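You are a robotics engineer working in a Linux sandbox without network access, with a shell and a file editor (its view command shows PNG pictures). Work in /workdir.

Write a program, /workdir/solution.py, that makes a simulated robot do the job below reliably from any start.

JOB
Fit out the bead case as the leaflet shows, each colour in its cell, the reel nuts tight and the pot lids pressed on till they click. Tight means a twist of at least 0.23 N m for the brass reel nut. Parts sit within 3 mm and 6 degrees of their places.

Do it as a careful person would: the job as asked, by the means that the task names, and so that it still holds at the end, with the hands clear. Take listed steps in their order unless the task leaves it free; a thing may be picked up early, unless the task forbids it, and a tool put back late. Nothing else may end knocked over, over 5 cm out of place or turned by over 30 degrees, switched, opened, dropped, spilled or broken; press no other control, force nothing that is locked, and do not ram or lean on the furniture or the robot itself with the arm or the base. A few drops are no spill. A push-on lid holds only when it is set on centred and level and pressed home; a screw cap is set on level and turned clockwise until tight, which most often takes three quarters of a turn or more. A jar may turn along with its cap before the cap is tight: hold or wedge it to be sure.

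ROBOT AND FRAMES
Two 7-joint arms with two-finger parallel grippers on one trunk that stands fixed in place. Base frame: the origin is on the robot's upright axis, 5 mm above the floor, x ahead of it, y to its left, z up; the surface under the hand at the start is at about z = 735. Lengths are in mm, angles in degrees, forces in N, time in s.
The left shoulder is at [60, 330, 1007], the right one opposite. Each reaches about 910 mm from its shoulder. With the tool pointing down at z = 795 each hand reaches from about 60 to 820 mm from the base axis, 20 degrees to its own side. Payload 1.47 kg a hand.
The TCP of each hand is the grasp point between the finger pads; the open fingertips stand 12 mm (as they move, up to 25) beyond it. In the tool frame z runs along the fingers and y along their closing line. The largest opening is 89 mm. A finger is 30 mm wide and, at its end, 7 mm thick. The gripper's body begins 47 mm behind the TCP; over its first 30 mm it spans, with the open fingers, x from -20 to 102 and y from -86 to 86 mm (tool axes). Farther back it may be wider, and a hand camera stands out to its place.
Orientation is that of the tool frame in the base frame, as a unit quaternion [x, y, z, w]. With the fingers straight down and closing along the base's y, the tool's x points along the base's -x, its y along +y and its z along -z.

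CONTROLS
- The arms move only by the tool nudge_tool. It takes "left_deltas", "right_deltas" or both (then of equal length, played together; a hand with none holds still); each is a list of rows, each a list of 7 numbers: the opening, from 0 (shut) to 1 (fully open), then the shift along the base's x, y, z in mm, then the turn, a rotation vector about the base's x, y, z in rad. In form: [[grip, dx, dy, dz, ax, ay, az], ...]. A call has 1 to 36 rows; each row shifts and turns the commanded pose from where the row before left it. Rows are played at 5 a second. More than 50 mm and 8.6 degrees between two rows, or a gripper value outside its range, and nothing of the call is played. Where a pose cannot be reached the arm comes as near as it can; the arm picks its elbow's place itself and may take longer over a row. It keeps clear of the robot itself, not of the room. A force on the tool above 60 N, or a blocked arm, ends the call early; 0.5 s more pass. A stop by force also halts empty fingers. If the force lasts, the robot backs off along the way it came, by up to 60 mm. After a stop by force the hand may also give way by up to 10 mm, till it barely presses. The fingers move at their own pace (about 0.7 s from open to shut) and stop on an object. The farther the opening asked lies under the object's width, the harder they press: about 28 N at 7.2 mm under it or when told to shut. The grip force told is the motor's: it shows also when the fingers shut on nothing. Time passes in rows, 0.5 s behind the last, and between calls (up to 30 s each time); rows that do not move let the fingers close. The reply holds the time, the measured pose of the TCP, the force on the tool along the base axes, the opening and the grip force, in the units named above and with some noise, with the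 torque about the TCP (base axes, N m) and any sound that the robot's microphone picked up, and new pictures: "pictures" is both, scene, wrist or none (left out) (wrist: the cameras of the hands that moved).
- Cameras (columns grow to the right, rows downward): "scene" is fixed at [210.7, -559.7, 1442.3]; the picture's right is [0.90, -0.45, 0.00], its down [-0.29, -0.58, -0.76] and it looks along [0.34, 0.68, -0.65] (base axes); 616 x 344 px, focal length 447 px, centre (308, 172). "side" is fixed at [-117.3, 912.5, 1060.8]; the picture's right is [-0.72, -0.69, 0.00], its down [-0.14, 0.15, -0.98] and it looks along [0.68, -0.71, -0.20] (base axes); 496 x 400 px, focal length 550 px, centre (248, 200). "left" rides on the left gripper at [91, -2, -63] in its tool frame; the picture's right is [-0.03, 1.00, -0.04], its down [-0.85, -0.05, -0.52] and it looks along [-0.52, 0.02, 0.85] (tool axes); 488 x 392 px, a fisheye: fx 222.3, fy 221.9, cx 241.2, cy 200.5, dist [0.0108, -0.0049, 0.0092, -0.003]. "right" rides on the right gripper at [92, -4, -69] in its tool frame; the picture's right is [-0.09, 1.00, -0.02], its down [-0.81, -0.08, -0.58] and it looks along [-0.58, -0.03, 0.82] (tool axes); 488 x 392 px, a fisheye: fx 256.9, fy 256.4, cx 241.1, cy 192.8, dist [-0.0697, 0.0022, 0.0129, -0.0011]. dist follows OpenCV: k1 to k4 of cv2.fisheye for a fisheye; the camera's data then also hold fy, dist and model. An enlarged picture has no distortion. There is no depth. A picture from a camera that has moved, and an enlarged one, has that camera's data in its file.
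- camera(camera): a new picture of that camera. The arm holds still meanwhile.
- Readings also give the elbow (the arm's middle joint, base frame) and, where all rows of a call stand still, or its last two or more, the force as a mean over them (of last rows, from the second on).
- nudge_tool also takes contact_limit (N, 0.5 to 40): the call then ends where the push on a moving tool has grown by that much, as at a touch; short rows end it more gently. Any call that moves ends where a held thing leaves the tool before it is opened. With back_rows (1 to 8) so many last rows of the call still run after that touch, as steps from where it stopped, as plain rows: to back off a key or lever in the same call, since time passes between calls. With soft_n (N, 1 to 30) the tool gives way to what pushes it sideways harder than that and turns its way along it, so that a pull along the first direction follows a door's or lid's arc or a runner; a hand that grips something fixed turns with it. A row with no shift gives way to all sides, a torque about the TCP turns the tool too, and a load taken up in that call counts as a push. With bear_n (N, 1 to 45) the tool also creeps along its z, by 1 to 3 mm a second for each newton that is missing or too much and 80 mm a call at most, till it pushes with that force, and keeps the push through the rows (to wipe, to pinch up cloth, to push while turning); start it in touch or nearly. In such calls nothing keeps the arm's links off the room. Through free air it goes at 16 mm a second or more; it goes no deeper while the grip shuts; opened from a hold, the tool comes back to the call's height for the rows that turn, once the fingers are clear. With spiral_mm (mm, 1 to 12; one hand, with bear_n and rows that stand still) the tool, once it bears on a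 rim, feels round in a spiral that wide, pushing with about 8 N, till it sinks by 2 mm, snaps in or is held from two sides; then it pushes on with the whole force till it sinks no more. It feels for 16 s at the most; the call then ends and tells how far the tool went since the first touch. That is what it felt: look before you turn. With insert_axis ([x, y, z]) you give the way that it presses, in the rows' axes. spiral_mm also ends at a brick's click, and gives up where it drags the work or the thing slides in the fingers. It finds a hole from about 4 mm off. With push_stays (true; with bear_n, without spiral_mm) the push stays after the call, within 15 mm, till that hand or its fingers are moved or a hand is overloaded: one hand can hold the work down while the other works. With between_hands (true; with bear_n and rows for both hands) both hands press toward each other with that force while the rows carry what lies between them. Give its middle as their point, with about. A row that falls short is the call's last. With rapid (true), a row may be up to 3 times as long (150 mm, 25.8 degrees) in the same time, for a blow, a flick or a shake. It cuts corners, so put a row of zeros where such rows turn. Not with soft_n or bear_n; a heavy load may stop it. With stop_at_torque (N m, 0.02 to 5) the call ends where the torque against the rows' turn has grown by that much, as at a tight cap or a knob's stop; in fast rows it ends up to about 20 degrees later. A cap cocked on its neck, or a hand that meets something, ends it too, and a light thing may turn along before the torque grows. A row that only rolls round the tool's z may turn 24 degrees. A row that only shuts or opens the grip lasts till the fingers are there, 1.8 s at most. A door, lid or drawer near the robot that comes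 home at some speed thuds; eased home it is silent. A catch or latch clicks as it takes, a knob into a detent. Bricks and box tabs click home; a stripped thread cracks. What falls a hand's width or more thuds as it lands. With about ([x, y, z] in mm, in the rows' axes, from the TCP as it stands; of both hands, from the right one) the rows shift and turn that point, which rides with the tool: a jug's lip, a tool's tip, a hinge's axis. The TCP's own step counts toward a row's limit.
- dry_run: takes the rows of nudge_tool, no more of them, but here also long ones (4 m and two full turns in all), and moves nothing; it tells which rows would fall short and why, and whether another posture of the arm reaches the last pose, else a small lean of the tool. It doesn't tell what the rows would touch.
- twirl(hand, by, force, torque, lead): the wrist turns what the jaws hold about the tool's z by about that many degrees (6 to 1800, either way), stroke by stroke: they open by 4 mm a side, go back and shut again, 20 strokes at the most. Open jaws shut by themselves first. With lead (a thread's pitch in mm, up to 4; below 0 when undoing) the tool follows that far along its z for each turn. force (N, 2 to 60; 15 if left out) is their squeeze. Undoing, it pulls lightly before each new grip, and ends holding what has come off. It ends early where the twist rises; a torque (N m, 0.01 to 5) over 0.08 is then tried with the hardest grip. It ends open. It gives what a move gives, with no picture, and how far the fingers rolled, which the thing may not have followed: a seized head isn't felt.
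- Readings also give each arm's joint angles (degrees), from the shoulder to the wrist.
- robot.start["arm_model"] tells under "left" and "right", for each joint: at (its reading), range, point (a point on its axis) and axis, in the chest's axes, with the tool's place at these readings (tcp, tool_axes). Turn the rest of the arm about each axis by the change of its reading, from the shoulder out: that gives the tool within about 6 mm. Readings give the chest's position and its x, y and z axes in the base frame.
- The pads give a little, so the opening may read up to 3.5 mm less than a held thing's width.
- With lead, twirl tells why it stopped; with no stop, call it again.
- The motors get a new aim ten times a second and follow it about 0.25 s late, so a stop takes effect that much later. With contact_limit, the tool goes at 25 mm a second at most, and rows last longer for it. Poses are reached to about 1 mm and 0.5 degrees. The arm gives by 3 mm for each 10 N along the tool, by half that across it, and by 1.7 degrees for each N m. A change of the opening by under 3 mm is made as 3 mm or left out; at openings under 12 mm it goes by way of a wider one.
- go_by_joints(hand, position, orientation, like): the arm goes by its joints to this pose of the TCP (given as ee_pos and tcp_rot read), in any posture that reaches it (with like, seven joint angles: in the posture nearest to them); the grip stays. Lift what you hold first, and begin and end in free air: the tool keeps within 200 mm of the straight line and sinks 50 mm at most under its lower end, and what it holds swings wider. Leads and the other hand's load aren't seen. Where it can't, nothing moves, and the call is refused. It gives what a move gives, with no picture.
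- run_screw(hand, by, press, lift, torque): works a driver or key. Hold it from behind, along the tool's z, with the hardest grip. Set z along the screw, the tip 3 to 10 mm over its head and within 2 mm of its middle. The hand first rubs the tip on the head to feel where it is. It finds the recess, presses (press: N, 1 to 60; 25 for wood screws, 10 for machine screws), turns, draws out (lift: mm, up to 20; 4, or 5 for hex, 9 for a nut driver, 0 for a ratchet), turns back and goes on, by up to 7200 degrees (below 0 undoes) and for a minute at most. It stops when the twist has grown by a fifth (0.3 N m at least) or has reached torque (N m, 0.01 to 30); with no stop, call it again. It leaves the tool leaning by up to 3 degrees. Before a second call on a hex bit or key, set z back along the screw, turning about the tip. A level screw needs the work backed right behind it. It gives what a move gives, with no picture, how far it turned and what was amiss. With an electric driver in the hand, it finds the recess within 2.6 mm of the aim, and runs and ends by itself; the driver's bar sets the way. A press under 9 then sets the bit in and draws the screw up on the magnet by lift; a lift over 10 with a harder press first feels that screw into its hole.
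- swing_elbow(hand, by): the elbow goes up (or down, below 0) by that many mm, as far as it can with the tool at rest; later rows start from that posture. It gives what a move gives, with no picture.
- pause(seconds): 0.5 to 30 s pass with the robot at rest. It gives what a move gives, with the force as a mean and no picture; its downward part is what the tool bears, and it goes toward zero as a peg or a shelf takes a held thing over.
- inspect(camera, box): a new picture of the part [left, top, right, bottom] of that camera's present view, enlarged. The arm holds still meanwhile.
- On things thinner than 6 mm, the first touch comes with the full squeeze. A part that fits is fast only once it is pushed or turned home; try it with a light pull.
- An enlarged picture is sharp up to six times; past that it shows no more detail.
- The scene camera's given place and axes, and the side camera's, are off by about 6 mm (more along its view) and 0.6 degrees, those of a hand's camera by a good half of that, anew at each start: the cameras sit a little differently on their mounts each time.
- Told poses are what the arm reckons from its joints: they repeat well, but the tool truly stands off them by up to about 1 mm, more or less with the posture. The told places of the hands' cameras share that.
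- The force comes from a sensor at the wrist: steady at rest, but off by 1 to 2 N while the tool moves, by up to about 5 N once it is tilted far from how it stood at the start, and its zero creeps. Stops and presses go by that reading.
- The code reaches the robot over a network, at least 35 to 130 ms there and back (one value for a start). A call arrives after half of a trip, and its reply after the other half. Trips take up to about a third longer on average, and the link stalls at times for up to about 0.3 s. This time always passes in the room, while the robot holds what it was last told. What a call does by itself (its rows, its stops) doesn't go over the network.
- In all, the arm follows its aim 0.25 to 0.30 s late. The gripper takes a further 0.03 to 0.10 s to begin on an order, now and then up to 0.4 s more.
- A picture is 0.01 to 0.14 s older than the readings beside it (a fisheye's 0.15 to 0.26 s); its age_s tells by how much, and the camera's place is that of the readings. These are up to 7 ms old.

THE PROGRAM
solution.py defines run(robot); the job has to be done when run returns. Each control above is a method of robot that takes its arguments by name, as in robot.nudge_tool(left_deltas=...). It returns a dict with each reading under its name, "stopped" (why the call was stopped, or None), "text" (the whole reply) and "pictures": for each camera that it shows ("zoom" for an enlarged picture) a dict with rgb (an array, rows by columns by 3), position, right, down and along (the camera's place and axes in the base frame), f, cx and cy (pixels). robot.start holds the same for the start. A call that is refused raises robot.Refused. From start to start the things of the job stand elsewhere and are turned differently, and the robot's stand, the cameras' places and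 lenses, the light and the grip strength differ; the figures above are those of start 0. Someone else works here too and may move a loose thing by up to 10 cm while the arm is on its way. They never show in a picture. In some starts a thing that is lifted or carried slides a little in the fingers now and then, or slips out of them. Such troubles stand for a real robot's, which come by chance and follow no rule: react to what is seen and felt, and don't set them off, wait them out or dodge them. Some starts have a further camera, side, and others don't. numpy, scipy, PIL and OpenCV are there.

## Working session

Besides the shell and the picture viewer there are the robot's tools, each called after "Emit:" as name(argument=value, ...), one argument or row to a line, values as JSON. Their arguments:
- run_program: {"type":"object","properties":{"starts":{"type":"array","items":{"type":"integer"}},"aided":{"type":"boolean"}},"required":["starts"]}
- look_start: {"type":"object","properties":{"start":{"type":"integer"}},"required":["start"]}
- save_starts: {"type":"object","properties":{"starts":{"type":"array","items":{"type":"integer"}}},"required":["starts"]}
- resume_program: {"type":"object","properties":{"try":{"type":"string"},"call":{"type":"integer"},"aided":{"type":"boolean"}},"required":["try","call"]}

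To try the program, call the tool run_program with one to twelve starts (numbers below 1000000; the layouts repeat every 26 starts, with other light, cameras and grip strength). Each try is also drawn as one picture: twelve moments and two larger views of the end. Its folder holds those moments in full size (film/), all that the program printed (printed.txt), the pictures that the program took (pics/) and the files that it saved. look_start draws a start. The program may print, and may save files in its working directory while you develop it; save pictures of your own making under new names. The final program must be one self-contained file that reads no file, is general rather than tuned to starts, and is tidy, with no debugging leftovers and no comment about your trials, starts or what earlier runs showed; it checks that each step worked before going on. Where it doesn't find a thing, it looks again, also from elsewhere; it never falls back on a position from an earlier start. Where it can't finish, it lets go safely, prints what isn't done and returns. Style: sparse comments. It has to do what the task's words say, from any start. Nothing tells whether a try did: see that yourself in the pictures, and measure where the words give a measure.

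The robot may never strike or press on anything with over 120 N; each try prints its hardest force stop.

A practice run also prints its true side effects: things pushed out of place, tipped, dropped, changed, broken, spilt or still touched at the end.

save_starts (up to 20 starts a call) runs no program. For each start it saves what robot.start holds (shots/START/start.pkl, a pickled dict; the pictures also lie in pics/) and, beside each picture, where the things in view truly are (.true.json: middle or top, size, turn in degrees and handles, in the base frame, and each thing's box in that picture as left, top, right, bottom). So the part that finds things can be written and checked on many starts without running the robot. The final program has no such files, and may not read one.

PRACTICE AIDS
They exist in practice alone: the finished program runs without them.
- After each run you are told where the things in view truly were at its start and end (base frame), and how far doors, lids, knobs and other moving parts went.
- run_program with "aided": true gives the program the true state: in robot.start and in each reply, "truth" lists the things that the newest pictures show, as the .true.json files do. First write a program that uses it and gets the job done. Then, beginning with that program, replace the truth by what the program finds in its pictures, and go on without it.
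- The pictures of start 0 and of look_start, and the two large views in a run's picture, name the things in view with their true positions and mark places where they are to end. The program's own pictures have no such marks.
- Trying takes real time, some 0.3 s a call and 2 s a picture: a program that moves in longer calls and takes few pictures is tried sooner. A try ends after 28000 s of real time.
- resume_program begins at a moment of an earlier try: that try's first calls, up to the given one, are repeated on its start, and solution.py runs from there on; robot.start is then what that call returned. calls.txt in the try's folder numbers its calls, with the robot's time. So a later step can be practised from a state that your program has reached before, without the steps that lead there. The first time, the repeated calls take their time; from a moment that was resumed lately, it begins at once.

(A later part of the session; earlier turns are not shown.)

```bash
cd /workdir; ls src dev tmp | head -80; wc -l src/*.py; cat src/a_base.py src/b_hand.py
```

```text
dev:
a1.py
a2.py
a3.py
a4.py
at.py
b1.py
b2.py
build.sh
c1.py
cal.py
chk.py
crop.py
dims.py
dims2.py
e1.py
e10.py
e11.py
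e12.py
e13.py
e14.py
e15.py
e16.py
e2.py
e3.py
e4.py
e5.py
e6.py
e7.py
e8.py
e9.py
ed.py
m1.py
m2.py
m3.py
m4.py
m5.py
m6.py
multi.sh
off.py
q1.py
q2.py
q3.py
raw.py
replay.py
score.py
sh.py
shares.py
show.py
slides.py
stat.py
sum.py
t1.py
t2.py
t3.py
t4.py
truth.py
v0.py
wrap.py
x0.py
x1.py

src:
a_base.py
b_hand.py
c_edges.py
c_shapes.py
d_find.py
e_leaflet.py
f_bench.py
g_plan.py
h_job.py

tmp:
a.png
ang.py
b.png
b.py
c1.py
c2.py
  142 src/a_base.py
  206 src/b_hand.py
  101 src/c_edges.py
  116 src/c_shapes.py
  180 src/d_find.py
   75 src/e_leaflet.py
  249 src/f_bench.py
  186 src/g_plan.py
  559 src/h_job.py
 1814 total
"""Fits out the bead case: dividers, reels, nuts, pots and lids, in the leaflet's order.

Lengths are in mm and angles in degrees. Part sizes are nominal; the set's true scale is measured on the case.
"""
from contextlib import suppress
from copy import copy

import cv2
import numpy as np
from scipy import ndimage
from scipy.optimize import linear_sum_assignment
from scipy.spatial import cKDTree
from scipy.spatial.transform import Rotation

CASE_HALF, WALL, RIM, FLOOR, PITCH, POST_TIP = np.array([120.1, 63.45]), 8.7, 36.4, 7., 56.7, 53.9
RADIUS = {'reel': 22., 'nut': 11., 'pot': 22., 'lid': 22.9}
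HALF_LENGTH = {'long divider': 114.7, 'short divider': 58.}
HEIGHT = {'case': RIM, 'reel': 33.4, 'nut': 12., 'pot': 52.8, 'lid': 10.7, 'long divider': 29.4, 'short divider': 29.4}
BEADS_TOP, RACK_TOP, THICKNESS, LID_SINK, NUT_SINK, THREAD_PITCH = 42.6, 14.5, 3.7, 6.4, 6.6, 1.
WIDTH = {'long divider': THICKNESS, 'short divider': THICKNESS, 'reel': 43., 'nut': 22., 'pot': 44., 'lid': 45.6}
ROLLING, BRASS_HUE = ('reel', 'nut', 'pot'), 42
CELLS = PITCH * np.array([[x, y] for y in (0.5, -0.5) for x in (1.5, 0.5, -0.5, -1.5)])
UP = np.array([0., 0., 1.])
norm = np.linalg.norm


class Trouble(Exception):
    """A step did not work; it may be tried again."""


class Lost(Trouble):
    """A thing is not where it was last seen."""


class Blocked(Lost):
    """A part can't be gripped where it lies."""

    def __init__(self, part):
        super().__init__(f'the fingers do not get at the {part.kind}')
        self.part = part


class Misfit(Trouble):
    """A part has been put in, but does not sit right."""


def rz(angle):
    c, s = np.cos(np.radians(angle)), np.sin(np.radians(angle))
    return np.array([[c, -s, 0], [s, c, 0], [0, 0, 1]])


def spin(vector):
    return Rotation.from_rotvec(vector, degrees=True).as_matrix()


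def turn_between(a, b):
    return Rotation.from_matrix(b @ a.T).as_rotvec(degrees=True)


def wrap(angle, period=360):
    return (angle + period / 2) % period - period / 2


def bearing(v):
    return np.degrees(np.arctan2(v[1], v[0]))


def flat(v):
    return np.asarray(v, float) * [1, 1, 0]


def tool(heading, lean=0):
    """Tool axes with the camera side toward heading and the fingers leaning that way from straight down."""
    return rz(heading) @ spin([0, -lean, 0]) @ np.diag([1., -1, -1])


def attitude(axes):
    return bearing([-axes[1, 1], axes[0, 1]]), np.degrees(np.arctan2(axes[2, 0], -axes[2, 2]))


def circle(count):
    a = np.linspace(0, 2 * np.pi, count, endpoint=False)
    return np.c_[np.cos(a), np.sin(a), 0 * a]


def corners(*ranges):
    return np.stack(np.meshgrid(*ranges, indexing='ij'), -1).reshape(-1, len(ranges)).astype(float)


def fingertip(opening):
    """How far the fingertips stand beyond the TCP."""
    return float(np.interp(opening, [4, 20, 30, 44, 50, 60, 70, 80, 89], [25, 25.4, 25.1, 23.8, 23, 21.3, 18.9, 15.8, 12.4]))


def touching(point, axes):
    """Where the TCP is when the shut fingers rest on a point."""
    return point - axes @ [-13 * (axes[2, 0] > 0.05), 0, fingertip(0)]


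def truly(pos, axes, linkage, offsets):
    """Where a pose that the arm reckons truly is, given the offsets of its joints' readings."""
    points, hinges = linkage[:, :len(offsets)]
    return pos + np.radians(offsets) @ np.cross(hinges, pos - points), spin(offsets @ hinges) @ axes


class View:
    """An enlarged picture with its camera's place."""

    def __init__(self, picture, hand):
        self.rgb = picture['rgb']
        u, _, vt = np.linalg.svd([picture['right'], picture['down'], picture['along']])
        self.told = np.array(picture['position'], float), (u @ vt).T
        self.f, self.centre = picture['f'], np.array([picture['cx'], picture['cy']]) - 0.5
        pixels = self.rgb[::4, ::4].reshape(-1, 3)
        self.palest = np.median(pixels[pixels.min(1) >= 0.65 * np.percentile(pixels.min(1), 90)], axis=0) + 1
        self.hand, self.tool, self.linkage = hand, (hand.pos, hand.axes, hand.opening), hand.linkage()
        self.correct(hand.mount, hand.offsets)

    @property
    def white(self):
        return self.palest if self.hand.tint is None else self.palest.mean() * self.hand.tint

    def correct(self, mount, offsets):
        pos, axes = truly(*self.told, self.linkage, offsets)
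        self.pos, self.axes = pos + axes @ mount[:3], (axes @ spin(mount[3:])).T

    def project(self, points):
        v = (points - self.pos) @ self.axes.T
        return self.centre + self.f * v[..., :2] / np.maximum(v[..., 2:], 1e-3)

    def ray(self, pixels):
        x = (pixels - self.centre) / self.f
        return np.concatenate([x, np.ones_like(x[..., :1])], -1) @ self.axes

    def on_level(self, pixels, z):
        d = self.ray(pixels)
        return self.pos + d * ((z - self.pos[2]) / d[..., 2])[..., None]

    def sample(self, pixels, image=None):
        image = self.rgb.astype(np.float32) if image is None else image
        grid = np.clip(pixels, -9, 9999).astype(np.float32).reshape(-1, pixels.shape[-2], 2)
        return cv2.remap(image, grid, None, cv2.INTER_LINEAR).reshape(pixels.shape[:-1] + image.shape[2:])


STILL = np.zeros(3), np.zeros(3)
STRETCH = 20


class Hand:
    OPEN = 89.
    JOINT_STIFFNESS = np.array([1500, 1500, 1000, 1000, 1000, 800, 800]) * 1e3

    def __init__(self, robot, name):
        self.robot, self.name = robot, name
        self.side = 1 if name == 'left' else -1
        self.model, self.lens = robot.start['arm_model'][name], robot.start['pictures'][name]
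        self.shoulder = np.add(robot.start['chest position'], self.model['point'][0])
        self.mount, self.offsets, self.tint = np.zeros(6), np.zeros(6), None
        self.load, self.load_width, self.hold, self.origin, self.parked = None, 0, None, [], False
        self.tare, self.snapped = np.zeros(6), False
        self.read(robot.start)
        self.aim, self.jaw = (self.pos, self.axes), self.opening
        self.lens_pos = (self.lens['position'] - self.pos) @ self.axes
        self.lens_axes = np.array([self.lens[k] for k in ('right', 'down', 'along')]) @ self.axes

    def read(self, reply):
        def get(key):
            return np.array(reply[f'{self.name}_{key}'], float)
        self.force = get('mean force' if f'{self.name}_mean force' in reply else 'ft_force') - self.tare[:3]
        self.torque, self.opening, self.joints = get('wrist_torque') - self.tare[3:], float(get('opening')), get('joint angles')
        self.pos, self.axes = truly(get('ee_pos'), Rotation.from_quat(get('tcp_rot')).as_matrix(), self.linkage(), self.offsets)
        self.stopped = reply.get('stopped') or ''
        self.snapped |= any('heard' in line and 'snap' in line for line in reply.get('text', '').splitlines())
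        if self.load and ('left the tool' in self.stopped or self.opening < self.load_width - 2.5):
            part, self.load, self.aim = self.load, None, (self.pos, self.axes)
            raise Lost(f'the {part.kind} has slipped out of the fingers')

    def play(self, steps, **options):
        """Plays rows of (shift, turn in degrees) with the jaws as last set; False if they were stopped."""
        self.parked = False
        for i in range(0, len(steps), 36):
            rows = [[float(v) for v in (np.clip(self.jaw / self.OPEN, 0, 1), *shift, *np.radians(turn))]
                    for shift, turn in steps[i:i + 36]]
            self.read(self.robot.nudge_tool(**{f'{self.name}_deltas': rows}, **options))
            if self.stopped:
                self.aim = self.pos, self.axes
                return False
            for shift, turn in steps[i:i + 36]:
                self.aim = self.aim[0] + shift, spin(turn) @ self.aim[1]
        return True

    def rest(self, rows=2):
        self.play([STILL] * rows)

    def jaws(self, opening):
        self.jaw = opening
        self.rest(1)

    def lean(self):
        """How far the tool leans while its load stands upright."""
        return attitude(self.hold[1].T)[1]

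    def twist(self, pos, heading):
        return wrap(heading - bearing(pos - self.shoulder))

    def slack(self, pos, axes):
        """How much farther out than this pose the arm reaches with ease; at a stretch it reaches STRETCH more."""
        wrist = (pos - self.shoulder) @ axes - [0, 0, 247]
        return 622 - np.hypot(wrist[2], norm(wrist[:2]) - 76)

    def within_reach(self, pos, axes):
        outward = flat(pos - 247 * axes[:, 2] - self.shoulder)
        return pos + min(self.slack(pos, axes), 0) * outward / norm(outward), axes

    def linkage(self):
        """A point on each joint's axis, and that axis, as the arm now stands."""
        points, axes = np.array([self.model['point'], self.model['axis']], float)
        for i, angle in enumerate(self.joints - self.model['at']):
            turn = spin(angle * axes[i])
            points[i:], axes[i:] = points[i] + (points[i:] - points[i]) @ turn.T, axes[i:] @ turn.T
        return np.array([points - points[0] + self.shoulder, axes])

    def give(self):
        """How far the tool gives, along each base axis, for each newton that pushes it up."""
        points, axes = self.linkage()
        levers = np.cross(axes, self.pos - points)
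        return levers[:, 2] / self.JOINT_STIFFNESS @ levers + 0.3 * UP

    def path(self, pos, axes, start):
        """Poses along a straight move that eases in and out and keeps the last joint off its dead zone."""
        pos0, axes0 = start
        sweep = self.twist(pos, attitude(axes)[0]) - self.twist(pos0, attitude(axes0)[0])
        sweep += wrap(bearing(pos - self.shoulder) - bearing(pos0 - self.shoulder))
        tilt = turn_between(axes0, rz(-sweep) @ axes)
        rows = max(norm(pos - pos0) / 42, np.hypot(sweep, norm(tilt)) / 8.3)
        shares = np.cumsum([0.5] + [1.] * int(rows) + [0.5, 0.2] if rows > 0.1 else [1])
        return [(pos0 + t * (pos - pos0), rz(t * sweep) @ spin(t * tilt) @ axes0) for t in shares / shares[-1]]

    def go(self, pos, axes, via=()):
        """Moves through free air and makes sure that the tool has arrived."""
        pos = np.array(pos, float)
        for _ in range(3):
            poses = [self.aim]
            for pose in [*via, (pos, axes)]:
                poses += self.path(*pose, poses[-1])
            if not self.play([(b[0] - a[0], turn_between(a[1], b[1])) for a, b in zip(poses, poses[1:])] + [STILL] * 2):
                raise Trouble(f'the {self.name} hand was stopped on its way')
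            via, miss, skew = (), self.pos - pos, turn_between(axes, self.axes)
            if norm(miss) < 2.5 and norm(skew) < 1.2:
                self.aim = pos + 0.3 * miss, spin(0.3 * skew) @ axes
                self.tare, self.force = self.tare + [*self.force, *0.3 * self.torque], 0 * UP
                return
            self.rest()
            self.aim = self.pos, self.axes
        raise Trouble(f'the {self.name} hand does not reach its aim')

    def shift(self, by, pace, **options):
        """A straight move at pace mm a row; False if it was stopped."""
        count = int(norm(by) / pace) + 1
        return self.play([(by / count, STILL[1])] * count, **options)

    def feel(self, pos, pace=2, limit=2.5):
        """Creeps to pos; False if it met something, that is, if it was stopped twice at one spot."""
        stops = [np.full(3, np.inf)]
        while not self.shift(pos - self.aim[0], pace, contact_limit=limit):
            stops.append(self.pos)
            if norm(stops[-1] - stops[-2]) < 1 or len(stops) > 5:
                return False
        return True

    def ease(self, pos, axes):
        """Sinks the last bit to a pose in small steps, steering out what the joints' friction leaves of an error."""
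        for count in range(7):
            miss, skew = pos - self.pos, turn_between(self.axes, axes)
            if count > 1 and norm(miss[:2]) < 0.25 and abs(skew[2]) < 0.2 and norm(skew) < 0.5:
                break
            self.play([(0.8 * flat(miss) + np.clip(miss[2] / 3, -2, 0) * UP, 0.6 * skew)])

    def lower(self, z, force):
        """Sinks to the height z, giving way sideways; False if that force doesn't get the tool there."""
        for _ in range(25):
            if self.pos[2] < z + 0.6 or self.force[2] > force:
                break
            if self.stopped or self.force[2] > 1.2:
                down = 4 * self.give() if self.force[2] > 1.2 else 1.5 * UP
                self.play([(np.clip(0.3 * flat(self.force), -0.7, 0.7) - down, STILL[1])])
            else:
                self.shift((z - self.pos[2]) * UP, 2, contact_limit=2.5)
        return self.pos[2] < z + 0.6

    def roll(self, angle, pace, rise=0, **options):
        count = int(abs(angle) / pace) + 1
        return self.play([(rise / count * UP, -angle / count * self.aim[1][:, 2])] * count, **options)

    def bear(self, force):
        """From a touch, presses straight down till the force is reached or something snaps home."""
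        give, start, loaded, snapped = self.give(), self.pos, 0, self.snapped
        self.rest()
        while self.force[2] < force and start[2] - self.pos[2] < 20 and loaded < 2 * force + 30 and self.snapped == snapped:
            step = float(np.clip(force + 1 - self.force[2], 2, 6))
            sideways = np.clip(flat(0.7 * (start - self.pos) + 0.2 * self.force), -1, 1)
            if not self.play([(sideways - step * give, STILL[1])]):
                break
            loaded += step

    def keep_pressing(self):
        """Keeps up the present downward push while the other hand works."""
        force = float(np.clip(self.force[2] + self.tare[2], 8, 20))
        self.play([STILL] * 3, bear_n=force, insert_axis=[0, 0, -1], push_stays=True)

    def let_up(self):
        for _ in range(3):
            if self.force[2] > 1:
                self.play([(self.force[2] / 2 * self.give(), STILL[1])] * 2)

    def point(self, direction):
        """Turns the tool on the spot, the shortest way, till the fingers point in that direction."""
        axis = np.cross(self.aim[1][:, 2], direction)
        angle = np.degrees(np.arctan2(norm(axis), self.aim[1][:, 2] @ direction))
        count = int(angle / 6) + 1
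        self.play([(STILL[0], angle / count * axis / (norm(axis) + 1e-9))] * count + [STILL] * 2)

    def park(self):
        """Goes out of the way and, by the joints, into an easy posture."""
        pos, axes = np.array([330., 560. * self.side, 1030.]), tool(40 * self.side)
        if self.pos[2] < 1050:
            with suppress(Trouble):
                self.go(pos + 40 * UP, axes)
        try:
            self.read(self.robot.go_by_joints(hand=self.name, position=pos.tolist(), like=[-40., -20., 0., 135., 0., 65., 0.],
                                              orientation=Rotation.from_matrix(axes).as_quat().tolist()))
        except self.robot.Refused:
            self.go(pos, axes)
        self.aim, self.parked = (self.pos, self.axes), True

    def look(self, points):
        """An enlarged picture from this hand's camera that takes in the points."""
        lens = self.lens
        v = ((points - self.pos) @ self.axes - self.lens_pos) @ self.lens_axes.T
        off_axis = norm(v[:, :2], axis=1) + 1e-9
        angle = np.minimum(np.arctan2(off_axis, v[:, 2]), 1.2)
        radius = angle * np.polyval([*lens['dist'][::-1], 1], angle ** 2)
        size = np.array(lens['rgb'].shape[1::-1])
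        pixels = np.clip([lens['cx'], lens['cy']] + v[:, :2] * (radius / off_axis)[:, None] * [lens['f'], lens['fy']], 0, size)
        half = np.clip(np.ptp(pixels, axis=0).max() / 2, 25, size.min() / 2)
        middle = np.clip((pixels.min(0) + pixels.max(0)) / 2, half, size - half)
        box = np.round([*(middle - half), *(middle + half)]).astype(int).tolist()
        return View(self.robot.inspect(camera=self.name, box=box)['pictures']['zoom'], self)
```

```bash
cd /workdir; cat src/h_job.py
```

```text
ENTRY = {'long divider': RIM, 'short divider': RIM, 'reel': POST_TIP, 'nut': POST_TIP + 8,
         'pot': FLOOR + HEIGHT['pot'] - 20, 'lid': FLOOR + HEIGHT['pot']}
HOVER, TRAVEL, CARRY = 100, 175, 88
SEATED, TIGHT, AMPLE = 0.14, 0.23, 0.3
VANTAGES = [0, 0, 0], [30, 50, -20], [-30, -50, -20]
MEETING = np.array([430., 0, 1010])
SEARCH = np.vstack([0 * UP, circle(6), 1.9 * circle(10)])


class Job:
    def __init__(self, robot):
        self.robot, self.hands = robot, [Hand(robot, 'left'), Hand(robot, 'right')]
        self.bench = self.planner = self.steps = None
        self.surveys = 0

    def travel(self, hand, pos, axes):
        """Takes hand over everything to a pose, or as near over it as it reaches."""
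        for other in self.hands:
            if other is not hand:
                self.park(other)
        floor = self.bench.level + (CARRY - hand.axes[2] @ hand.hold[0] if hand.load else TRAVEL) if self.bench else 0
        if norm(flat(pos - hand.pos)) < 50:
            floor = min(floor, max(pos[2], hand.pos[2]))
        via = [hand.within_reach(np.array([*p[:2], floor]), a) for p, a in (hand.aim, (pos, axes)) if p[2] < floor - 5]
        hand.go(*hand.within_reach(pos, axes), via=via)

    def rise(self, hand):
        if hand.pos[2] < 1000:
            hand.shift(hand.within_reach(np.array([*hand.pos[:2], 1000]), hand.axes)[0] - hand.pos, 40)

    def park(self, hand):
        if not hand.parked:
            self.rise(hand)
            hand.park()

    def look_over_table(self):
        """Pictures of the whole table, from other places each time."""
        views, elsewhere = [], VANTAGES[self.surveys % len(VANTAGES)]
        self.surveys += 1
        for hand in self.hands:
            for x, y, lean in ((340, 480, 16), (340, 290, 16), (340, 100, 16), (560, 100, 28), (560, 290, 28), (560, 480, 28)):
                self.travel(hand, np.array([x, y * hand.side, 1100.]) + elsewhere, tool(0, lean))
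                for aside in (-20, 20):
                    rays = np.c_[np.tan(np.radians([[8, aside], [-42, aside], [-17, aside - 25], [-17, aside + 25]])), [1] * 4]
                    views.append(hand.look(hand.pos + (hand.lens_pos + 300 * rays) @ hand.axes.T))
        return views

    def look_at(self, hand, part, margin):
        rim = self.bench.outline(part)
        return hand.look(np.vstack([points + margin * out for out in circle(8)
                                    for points in (rim, rim + part.pos - self.bench.top(part))]))

    def circle_case(self, hand):
        views, case = [], self.bench.case
        for height, twists in ((290, (-120, 0, 120)), (180, (120, 0, -120))):
            for twist in twists:
                self.travel(hand, case.pos + height * UP, tool(bearing(case.pos - hand.shoulder) + twist))
                views.append(self.look_at(hand, case, 25))
        return views

    def feel_level(self, hand):
        """The table's height by a touch of the shut fingers on a bare spot near the case."""
        bench = self.bench
        probe = Part('nut', bench.case.pos)
        places = self.planner.resting_places(hand, probe, 0, hand)
        if not places:
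            raise Lost('there is no bare spot on the table')
        _, there, heading = min(places, key=lambda place: place[0] + norm(place[1].pos - probe.pos) / 10)
        hand.jaw = 0
        self.travel(hand, there.pos + (fingertip(0) + 14) * UP, tool(heading))
        hand.feel(hand.pos - 25 * UP, 0.8, 2)
        height = hand.pos[2] - fingertip(0)
        hand.shift(40 * UP, 15)
        if abs(height - bench.level) > 5:
            raise Lost('the table is not where the pictures show it')
        return height

    def get_bearings(self):
        for hand in self.hands:
            self.park(hand)
        overview = self.look_over_table()
        self.bench = bench = Bench(overview)
        self.planner = Planner(bench, self.hands)
        views = overview + [view for hand in self.hands[::-1] for view in self.circle_case(hand)]
        bench.calibrate(views, self.hands)
        points = triangulate(overview)
        bench.leaflet = Leaflet(overview, points, bench.level)
        if bench.leaflet.colours is None:
            raise Lost('the plan on the leaflet is not to be seen')
        bench.clutter = spot_clutter(overview, TABLE_MIDDLE + bench.level * UP, TABLE_HALF)
        bench.calibrate(views, self.hands, [self.feel_level(hand) for hand in self.hands])
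        bench.take_stock(overview)
        bench.note_strange(points)
        self.steps = list_steps(bench.leaflet)

    def grip(self, hand, part, lean, heading, gap=PICK_GAP):
        """Looks at part from two heights and shuts the fingers on it."""
        bench, width = self.bench, self.bench.scale * part.size[1]
        hand.jaw = width + PICK_GAP + 10
        pos, axes = self.planner.grasp(part, heading, lean, hand.side)
        self.travel(hand, pos + HOVER * UP, axes)
        views = [self.look_at(hand, part, 20)]
        turn = 2 * (not part.round)
        if not bench.refine(part, views, [2, 2, 0.1, 0, 0, turn], (4, 2.5, 1.5, 1)):
            raise Lost(f'the {part.kind} is not where it was')
        hand.jaw = width + gap
        pos, axes = self.planner.grasp(part, heading, lean, hand.side)
        tips = pos + corners([-15, 15], [-width / 2, width / 2], [fingertip(width)]) @ axes.T
        above = (bench.outline(part)[:, 2].max() + 7 - tips[:, 2].min()) * UP
        hand.go(pos + above, axes, via=[(pos + above + 30 * UP, axes)])
        views.append(self.look_at(hand, part, 12))
        if not bench.refine(copy(part), views[1:], [1, 1, 1, 0, 0, turn]) or not bench.refine(part, views, [2, 2, 0.6, 0, 0, turn]):
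            raise Lost(f'the {part.kind} is not where it was')
        pos, axes = self.planner.grasp(part, heading, lean, hand.side)
        hand.ease(pos + above - 5 * UP, axes)
        if part.size[2] == THICKNESS:
            hand.feel(pos - (4 + width / 2 * abs(part.axes[2, 1])) * UP, 0.7, 2)
            hand.let_up()
            hand.shift((fingertip(width) - fingertip(hand.opening) + 0.5) * UP, 2)
        elif not hand.lower(pos[2], 2):
            raise Blocked(part)
        hand.jaws(max(width - 9, 0))
        if hand.opening > width + 3:
            raise Blocked(part)
        if hand.opening < width - 3:
            raise Lost(f'the fingers have missed the {part.kind}')

    def pick(self, hand, part, lean, heading):
        self.grip(hand, part, lean, heading)
        self.bench.remove(part)
        hand.load, hand.load_width, hand.origin, start = part, hand.opening, [(hand.pos, hand.axes)], hand.pos
        up = (UP if isinstance(part, Fallen) else part.axes[:, 2]) @ hand.axes
        hand.hold = (part.pos - hand.pos) @ hand.axes * [1, 0, 1], tool(0, np.degrees(np.arctan2(up[0], -up[2]))).T
        hand.play([(3 * UP, STILL[1])] * 2 + [STILL] * 2)
        if hand.force[2] < -2.2:
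            hand.shift(start - hand.aim[0], 3)
            self.let_go(hand)
            raise Lost(f'the {part.kind} does not come up freely')
        hand.shift(30 * UP, 10)

    def see_load(self, hand, view):
        """Measures how the load sits in the fingers."""
        part, (pos, axes, _) = hand.load, view.tool
        part.pos, part.axes = pos + axes @ hand.hold[0], axes @ hand.hold[1]
        expected, refine = part.pos, self.bench.refine
        if part.kind in HALF_LENGTH:
            steady = refine(part, [view], [5, 0.5, 0.1, 0, 0, 0], (8, 4, 2, 1)) and norm(part.pos - expected) < 3.2
        else:
            slid = [there for there, leeway in ((copy(part), [6, 0.5, 0.1]), (copy(part), [0.1, 0.5, 6]))
                    if refine(there, [view], leeway + [0, 0, 0], (8, 6, 4, 2, 1))]
            steady = refine(part, [view], [2, 0.5, 0.1, 0, 0, 0]) or slid or part.kind == 'pot'
            part.pos = max([part, *slid], key=lambda there: there.share + 0.15 * (there is part)).pos
        if not steady:
            raise Trouble(f'the {part.kind} has shifted in the fingers')
        hand.hold = (part.pos - pos) @ axes, axes.T @ part.axes

    def holding_at(self, hand, there, heading):
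        """The tool's pose that holds its load where there stands."""
        if there.kind in HALF_LENGTH:
            heading += wrap(bearing(there.axes[:, 0]) - heading, 180)
        axes = rz(heading) @ hand.hold[1].T
        return there.pos - axes @ hand.hold[0], axes

    def let_go(self, hand):
        hand.let_up()
        part, hand.load = hand.load, None
        part.pos, part.axes = hand.pos + hand.axes @ hand.hold[0], hand.axes @ hand.hold[1]
        self.withdraw(hand)
        return part

    def withdraw(self, hand):
        hand.let_up()
        if hand.jaw < hand.opening - 2:
            hand.jaws(max(hand.opening + RELEASE_GAP, 13))
        hand.shift(35 * UP, 9)

    def set_down(self, hand, taker):
        """Stands the load in the open within the taker's reach, or else back where it came from."""
        places = self.planner.resting_places(hand, hand.load, hand.lean(), taker)
        for pos, axes in [self.holding_at(hand, there, heading) for _, there, heading in places] + hand.origin:
            self.travel(hand, pos + CARRY * UP, axes)
            hand.go(pos + 60 * UP, axes)
            if hand.feel(pos + 8 * UP, 5):
                hand.feel(pos - 8 * UP, 1, 2)
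                part = self.let_go(hand)
                self.bench.loose.append(moved(part, [*part.pos[:2], self.bench.level], bearing(part.axes[:, 0])))
                return
            hand.shift(30 * UP, 10)
        raise Trouble(f'there is no free place for the {hand.load.kind}')

    def hold_out(self, giver):
        """Holds a fallen part with its top toward the other hand; gives level axes whose x points that way."""
        fallen, toward = giver.load, rz(-90 * giver.side)
        backward = fallen.round or giver.axes[:, 0] @ fallen.axes[:, 0] < 0
        axes = rz(90 * (fallen.kind in HALF_LENGTH) + 180 * backward) @ giver.hold[1].T
        twist = giver.twist(MEETING, attitude(toward @ axes)[0])
        toward = rz(np.clip(twist, -115, 115) - twist) @ toward
        lying = toward @ spin([0, -90 * fallen.round, 0])
        self.rise(giver)
        giver.go(MEETING - lying @ (self.bench.scale * fallen.size[2] / 2 * UP + axes @ giver.hold[0]), toward @ axes)
        giver.point(lying @ axes[:, 2])
        return toward

    def hand_over(self, giver, taker):
        """Sets a fallen part right: the taker reaches in level, takes it by its top and turns it upright."""
        fallen, scale, toward = giver.load, self.bench.scale, self.hold_out(giver)
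        standing = toward @ spin([0, 90, 0]) @ rz(90 * giver.side * (fallen.kind not in ROLLING))
        part, ahead = moved(fallen, 0 * UP), toward[:, 0]
        width, (grip, upright) = scale * part.size[1], self.planner.grasp(part, 0, 0)
        grip += 3 * (part.kind == 'nut') * UP
        pos, axes = MEETING + standing @ (grip - scale * part.size[2] / 2 * UP), standing @ upright
        taker.jaw = width + 24
        taker.go(pos + 280 * ahead, spin(-90 * toward[:, 1]) @ axes)
        taker.point(-ahead)
        for distance, pace in ((60, 35), (28, 10)):
            taker.play([(STILL[0], turn_between(taker.axes, axes))])
            taker.shift(pos + distance * ahead - taker.pos, pace)
        if not taker.feel(pos) and norm(taker.pos - pos) > 4:
            taker.shift(150 * ahead, 30)
            raise Trouble(f'the {part.kind} is in the way of the other hand')
        taker.jaws(max(width - 9, 0))
        if not width - 2.5 < taker.opening < width + 10:
            taker.jaws(width + 24)
            taker.shift(150 * ahead, 30)
            raise Trouble(f'the other hand has missed the {part.kind}')
        giver.load = None
        giver.jaws(giver.opening + 16)
        giver.shift(-45 * giver.axes[:, 2], 9)
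        taker.load, taker.load_width, taker.origin = part, min(taker.opening, width), []
        taker.hold = -grip @ upright, upright.T
        taker.shift(200 * ahead, 35)
        for hand in self.hands:
            hand.point(-UP)

    def look_with_load(self, hand, there, margin):
        load = moved(hand.load, hand.pos + hand.axes @ hand.hold[0], attitude(hand.axes)[0])
        rim = self.bench.outline(load)
        rim = rim[(rim - hand.pos) @ hand.axes[:, 0] > -30]
        around = self.bench.outline(there)[::3]
        return hand.look(np.vstack([rim + 6 * out for out in circle(8)] + [around + margin * out for out in circle(8)]))

    def line_up(self, hand, step):
        """Brings the load just over its place; gives the tool's pose for having it home."""
        bench, part = self.bench, hand.load
        lean = min(LEANS, key=lambda a: abs(a - hand.lean()))
        for _ in range(3):
            cost, heading = self.planner.ways_in(part, step).get((hand, lean), (np.inf, 0))
            if cost == np.inf:
                raise Trouble(f'the {hand.name} hand can no longer reach the place')
            goal = self.planner.goal(part, step)
            if part.kind == 'nut':
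                heading = bearing(goal.pos - hand.shoulder) + 130
            pos, axes = self.holding_at(hand, goal, heading)
            self.travel(hand, pos + (CARRY + 15 - bench.scale * step.seat[2]) * UP, axes)
            views = [self.look_with_load(hand, goal, 110 if part.kind in RADIUS else 75)]
            self.see_load(hand, views[0])
            bench.find_case(views)
            if norm(self.planner.goal(part, step).pos - goal.pos) < 12:
                break
        pos, axes = self.holding_at(hand, self.aim_for(part, step), heading)
        above = (bench.scale * (ENTRY[part.kind] - step.seat[2]) + 8) * UP
        hand.go(pos + above, axes, via=[(pos + above + 25 * UP, axes)])
        views.append(self.look_with_load(hand, goal, 60))
        self.see_load(hand, views[1])
        if not bench.refine(copy(bench.case), views[1:], [1, 1, 1, 0, 0, 0.3]):
            raise Trouble('the case has moved')
        bench.find_case(views)
        return self.holding_at(hand, self.aim_for(part, step), heading)

    def aim_for(self, part, step):
        goal = self.planner.goal(part, step)
        if part.kind == 'lid':
            goal.pos[:2] = self.bench.fitted_at('pot', goal.pos).pos[:2]
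        return goal

    def put_in(self, hand, step):
        """Lowers the load into its place; where it is held up, it tries the spots round about."""
        kind, scale = step.kind, self.bench.scale
        home, axes = self.line_up(hand, step)
        height = scale * (ENTRY[kind] - step.seat[2]) + 2
        deepest = self.planner.drop(kind, attitude(axes)[1])
        enough = {'reel': height - 14, 'lid': 3}.get(kind, 9)
        if kind == 'nut':
            height = scale * (POST_TIP - step.seat[2]) + 2
            deepest, enough = height - NUT_SINK - 5, height - NUT_SINK + 0.5
        hand.snapped = False
        for offset in SEARCH * (1 if kind == 'nut' else 1.4):
            hand.ease(home + offset @ rz(attitude(axes)[0]).T + height * UP, axes)
            hand.lower(home[2] + deepest, 3 if kind in ('nut', 'lid') else 6)
            if hand.pos[2] < home[2] + enough:
                break
            hand.let_up()
            height = hand.pos[2] - home[2] + 1
            hand.shift(5 * UP, 5)
        else:
            hand.shift(45 * UP, 8)
            raise Trouble(f'the {kind} does not go in')
        if kind in HALF_LENGTH:
            self.bench.case.pos += 0.8 * flat(hand.pos - home)
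        if kind == 'nut':
            hand.roll(-270, 23, -THREAD_PITCH)
        step.part, step.hand = self.let_go(hand), hand

    def rest_on(self, hand, point, axes, force):
        """Sets the shut fingers on a point and bears down."""
        pos, hand.jaw = touching(point, axes), 0
        hand.go(pos + 8 * UP, axes, via=[(pos + 25 * UP, axes)])
        hand.ease(pos + 3 * UP, axes)
        if hand.shift(-12 * UP, 1, contact_limit=2):
            raise Trouble('the fingers found nothing to press on')
        hand.bear(force)

    def pressing_axes(self, hand, point, heading):
        return next((axes for axes in [tool(heading)] + [tool(bearing(point - hand.shoulder), lean) for lean in LEANS]
                     if hand.slack(point + 50 * UP, axes) > 0), tool(heading))

    def press_on(self, hand, point, force):
        self.rest_on(hand, point, self.pressing_axes(hand, point, attitude(hand.axes)[0]), force)
        self.withdraw(hand)

    def drag(self, part):
        """Draws a part into the open under the shut fingertips."""
        top, hand = self.bench.top(part), self.nearest_hand(part)
        axes, by = self.pressing_axes(hand, top, bearing(top - hand.shoulder)), self.planner.way_out(hand, part)
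        top[2], hand.jaw = self.bench.outline(part)[:, 2].max(), 0
        self.travel(hand, touching(top, axes) + CARRY * UP, axes)
        if hand.feel(touching(top, axes) + 5 * UP, 5) and not hand.shift((part.pos[2] - top[2] - 6) * UP, 1, contact_limit=2):
            hand.shift(by, 3, bear_n=3)
        self.withdraw(hand)

    def nearest_hand(self, part):
        return max(self.hands, key=lambda hand: hand.slack(part.pos, tool(0)))

    def off_seat(self, step, least_share=0):
        """Looks at a part that has been let go in its place; gives how far it is from sitting right."""
        bench, hand, part = self.bench, step.hand, step.part
        goal = self.planner.goal(part, step)
        heading = bearing(goal.pos - hand.shoulder) if hand.parked else attitude(hand.axes)[0]
        if part.kind in HALF_LENGTH:
            heading = min(bearing(goal.axes[:, 0]) + [-90, 90], key=lambda a: abs(hand.twist(goal.pos, a)))
        hand.jaw = 70
        self.travel(hand, np.array([*goal.pos[:2], bench.level + 125]), tool(heading))
        views = [self.look_at(hand, goal, 60)]
        bench.find_case(views)
        goal = self.planner.goal(part, step)
        leeway = {'reel': [0.5, 0.5, 3, 0, 0, 0], 'nut': [0.3, 0.3, 3, 0, 0, 0], 'pot': [2, 2, 0, 0, 0, 0],
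                  'lid': [2, 2, 0.5, 2, 2, 0]}.get(part.kind, [0.3, 0.3, 3, 0, 2, 0])
        tries = [moved(goal, goal.pos + rise * UP, bearing(goal.axes[:, 0]))
                 for rise in range(0, {'reel': 45, 'nut': 10, 'pot': 1, 'lid': 1}.get(part.kind, 30), 4)]
        tries = [there for there in tries if bench.refine(there, views, leeway) and there.share >= least_share]
        if not tries:
            raise Lost(f'the {part.kind} is not in its place')
        step.part = max(tries, key=lambda there: there.share - norm(there.pos - goal.pos) / 100)
        return norm(bench.outline(step.part) - bench.outline(goal), axis=1).max()

    def make_fast(self, step):
        """Sees to it that a part sits right, and screws or presses it home."""
        bench, off = self.bench, self.off_seat(step)
        if step.kind == 'nut' and not step.fast:
            self.screw_down(step)
            step.fast, off = True, self.off_seat(step)
        elif step.kind == 'lid' and not step.fast:
            self.press_on(step.hand, bench.top(step.part), 52)
            if not step.hand.snapped:
                raise Misfit('the lid has not clicked')
            step.fast, off = True, self.off_seat(step)
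        elif step.kind in HALF_LENGTH and off > 2.2:
            self.press_on(step.hand, bench.top(step.part), 15)
            off = self.off_seat(step)
        if off > {'pot': 2.3, 'lid': 1.6}.get(step.kind, np.inf):
            self.centre(step)
            off = self.off_seat(step)
        if off > 2.8:
            raise Misfit(f'the {step.kind} does not sit in its place')

    def centre(self, step):
        """Shifts a pot, with or without its lid, to the middle of its cell."""
        (cost, heading), (hand, lean) = min(((way, how) for how, way in self.planner.ways_in(step.part, step).items()),
                                            key=lambda pair: pair[0][0] + 5 * pair[1][0].parked)
        if cost < np.inf:
            self.grip(hand, step.part, lean, heading, RELEASE_GAP + 2)
            pos, axes = hand.pos + flat(self.planner.goal(step.part, step).pos - step.part.pos), hand.axes
            hand.shift(4 * UP, 2)
            hand.ease(pos + 1.5 * UP, axes)
            hand.lower(pos[2], 2)
            self.withdraw(hand)
            step.hand = hand

    def screw_down(self, step):
        """One hand holds the case while the other turns the nut, stroke by stroke, till it is tight."""
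        braces = self.planner.braces(step.part)
        if not braces:
            raise Trouble('no hand can hold the case')
        hand, holder, point, axes = braces[min(8 * step.failures, len(braces) - 1)]
        step.hand, outward = hand, bearing(step.part.pos - hand.shoulder)
        self.grip(hand, step.part, 0, outward + 135)
        holder.jaw, pos = 0, touching(point, axes)
        holder.go(pos + 45 * UP, axes, via=[(pos + 80 * UP - 100 * axes[:, 2], axes)])
        try:
            self.rest_on(holder, point, axes, 12)
            holder.keep_pressing()
            self.turn_nut(hand, self.planner.grasp(self.planner.goal(step.part, step), 0, 0)[0][2])
        finally:
            self.withdraw(hand)
            self.withdraw(holder)
            holder.go(pos + 80 * UP - 100 * axes[:, 2], axes)

    def turn_nut(self, hand, lowest):
        start, axes, width, turned, seated = hand.pos, hand.axes, hand.opening, 0, False
        for _ in range(16):
            hand.shift(-3 * hand.give(), 3)
            if seated and self.tighten(hand):
                return
            stroke = 140 + hand.twist(hand.pos, attitude(hand.axes)[0])
            pace = 23 if hand.pos[2] > lowest + 2 else 14
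            seated = not hand.roll(-stroke, pace, -THREAD_PITCH * stroke / 360, stop_at_torque=SEATED)
            stroke = 135 - hand.twist(hand.pos, attitude(hand.axes)[0])
            turned += stroke
            hand.let_up()
            hand.jaws(width + 11)
            hand.aim = hand.pos, hand.axes
            hand.roll(stroke, 23)
            hand.go(np.array([*start[:2], max(start[2] - THREAD_PITCH * turned / 360, lowest) + 0.5]), tool(attitude(axes)[0]))
            hand.jaws(0 if seated else width - 9)
            if abs(hand.opening - width) > 3:
                raise Lost('the nut is not on its post')
        raise Trouble('the nut does not come tight')

    def tighten(self, hand):
        """Turns on till the twist is ample, with a brisk turn after it if the pads slip first; True if the nut is tight."""
        twists, most = [0, 0], 0
        while len(twists) < 22 and most < AMPLE:
            hand.roll(-2, 3)
            twists.append(hand.torque[2])
            most = max(most, np.mean(twists[-3:]))
        if SEATED < most < AMPLE:
            hand.roll(-119, 24, stop_at_torque=float(max(AMPLE - twists[-1], 0.1)))
        return most > SEATED and max(twists) > TIGHT

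    def do_step(self):
        step = self.steps[0]
        for _ in range(3):
            if step.part is None:
                part = self.planner.part_for(self.steps)
                if part is None:
                    raise Lost(f'no {step.kind} for this place is to be seen')
                fallen = isinstance(part, Fallen)
                hand, lean, heading, taker = (self.planner.rescue if fallen else self.planner.plan)(part, step)
                step.tried.append((hand, lean))
                self.pick(hand, part, lean, heading)
                step.taken, step.hand, step.blocked = moved(part, part.pos), hand, []
                if fallen:
                    self.hand_over(hand, taker)
                    hand, taker = taker, taker if part.kind in RADIUS else None
                self.set_down(hand, taker) if taker else self.put_in(hand, step)
        if step.part is None:
            raise Trouble('the part does not get within reach')
        self.make_fast(step)
        self.bench.settle(step.part)
        self.steps.pop(0)

    def free_hands(self):
        for hand in self.hands:
            if hand.axes[2, 2] > -0.5:
                hand.shift(-100 * flat(hand.axes[:, 2]), 25)
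                hand.point(-UP)
        for hand in self.hands:
            if hand.load:
                self.set_down(hand, hand)
            elif not hand.parked:
                self.withdraw(hand)
            self.park(hand)

    def study(self, guess):
        """Looks at a stray part from both its ends; gives it as it truly lies, or None if it isn't there."""
        bench, hand, views = self.bench, self.nearest_hand(guess), []
        hand.jaw = 75
        for twist in sorted(np.clip(hand.twist(guess.pos, bearing(guess.axes[:, 0]) + turn), -140, 140) for turn in (0, 180)):
            self.travel(hand, bench.top(guess) + 120 * UP, tool(bearing(guess.pos - hand.shoulder) + twist))
            views.append(self.look_at(hand, guess, 20))
        if not bench.refine(guess, views, guess.leeway(), MIDDLING):
            return None
        if isinstance(guess, Fallen) and not guess.round:
            turned = copy(guess)
            turned.axes = guess.axes @ rz(180)
            guess = max(guess, turned, key=lambda part: bench.variation(part, views))
            bench.refine(guess, views, guess.leeway(), MIDDLING)
        return guess

    def seek(self, step, views):
        """Looks for a missing part: first in its own place, then wherever it may have fallen."""
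        placed, step.part = step.part, step.part or step.taken
        with suppress(Lost):
            if step.part:
                self.off_seat(step, 0 if placed else SURE[step.kind])
                return
        step.part = placed
        area, seat = (TABLE_MIDDLE, TABLE_HALF), self.bench.in_case(step.seat)
        if step.taken and step.failures % 3:
            area = (step.taken.pos + seat) / 2, abs(step.taken.pos - seat)[:2] / 2 + 200
        step.stray = next(filter(None, map(self.study, self.bench.strays(step.kind, step.hue, views, *area)[:3])), None)
        if step.stray:
            self.bench.loose.append(step.stray)
            step.part, step.fast = None, False

    def recover(self, trouble):
        """Gets ready for another try: frees the hands and looks at what may have changed."""
        self.free_hands()
        if not self.steps:
            return
        bench, step = self.bench, self.steps[0]
        step.failures += 1
        if isinstance(trouble, Blocked):
            step.blocked.append(trouble.part.end)
            if (trouble.part.size[1] > THICKNESS or len(step.blocked) > 2) and not bench.over_case(trouble.part.pos):
                self.drag(trouble.part)
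        if isinstance(trouble, Lost):
            views = self.look_over_table()
            bench.find_case(views)
            bench.take_stock(views)
            at_hand, needed = (sum(item.kind == step.kind for item in items) for items in (bench.loose, self.steps))
            if self.planner.part_for(self.steps) and (at_hand == needed or step.hue is not None):
                step.part, step.fast = None, False
            else:
                self.seek(step, views)
        elif isinstance(trouble, Misfit) and not step.fast:
            bench.loose.append(step.part)
            step.part = None

    def persist(self, action, tries):
        trouble = None
        for _ in range(tries):
            try:
                if trouble:
                    self.recover(trouble)
                action()
                return True
            except (Trouble, self.robot.Refused) as error:
                trouble = error
                print('Setback:', error)
        return False

    def work(self):
        if self.steps or self.persist(self.get_bearings, 3):
            while self.steps and self.persist(self.do_step, 8):
                pass
        self.persist(self.free_hands, 2)
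        if self.steps is None:
            print('Nothing is done: the case or its leaflet was not found.')
        elif self.steps:
            print('Not done:', ', '.join(step.name for step in self.steps))
        else:
            print('The bead case is fitted out.')


def run(robot):
    Job(robot).work()
```

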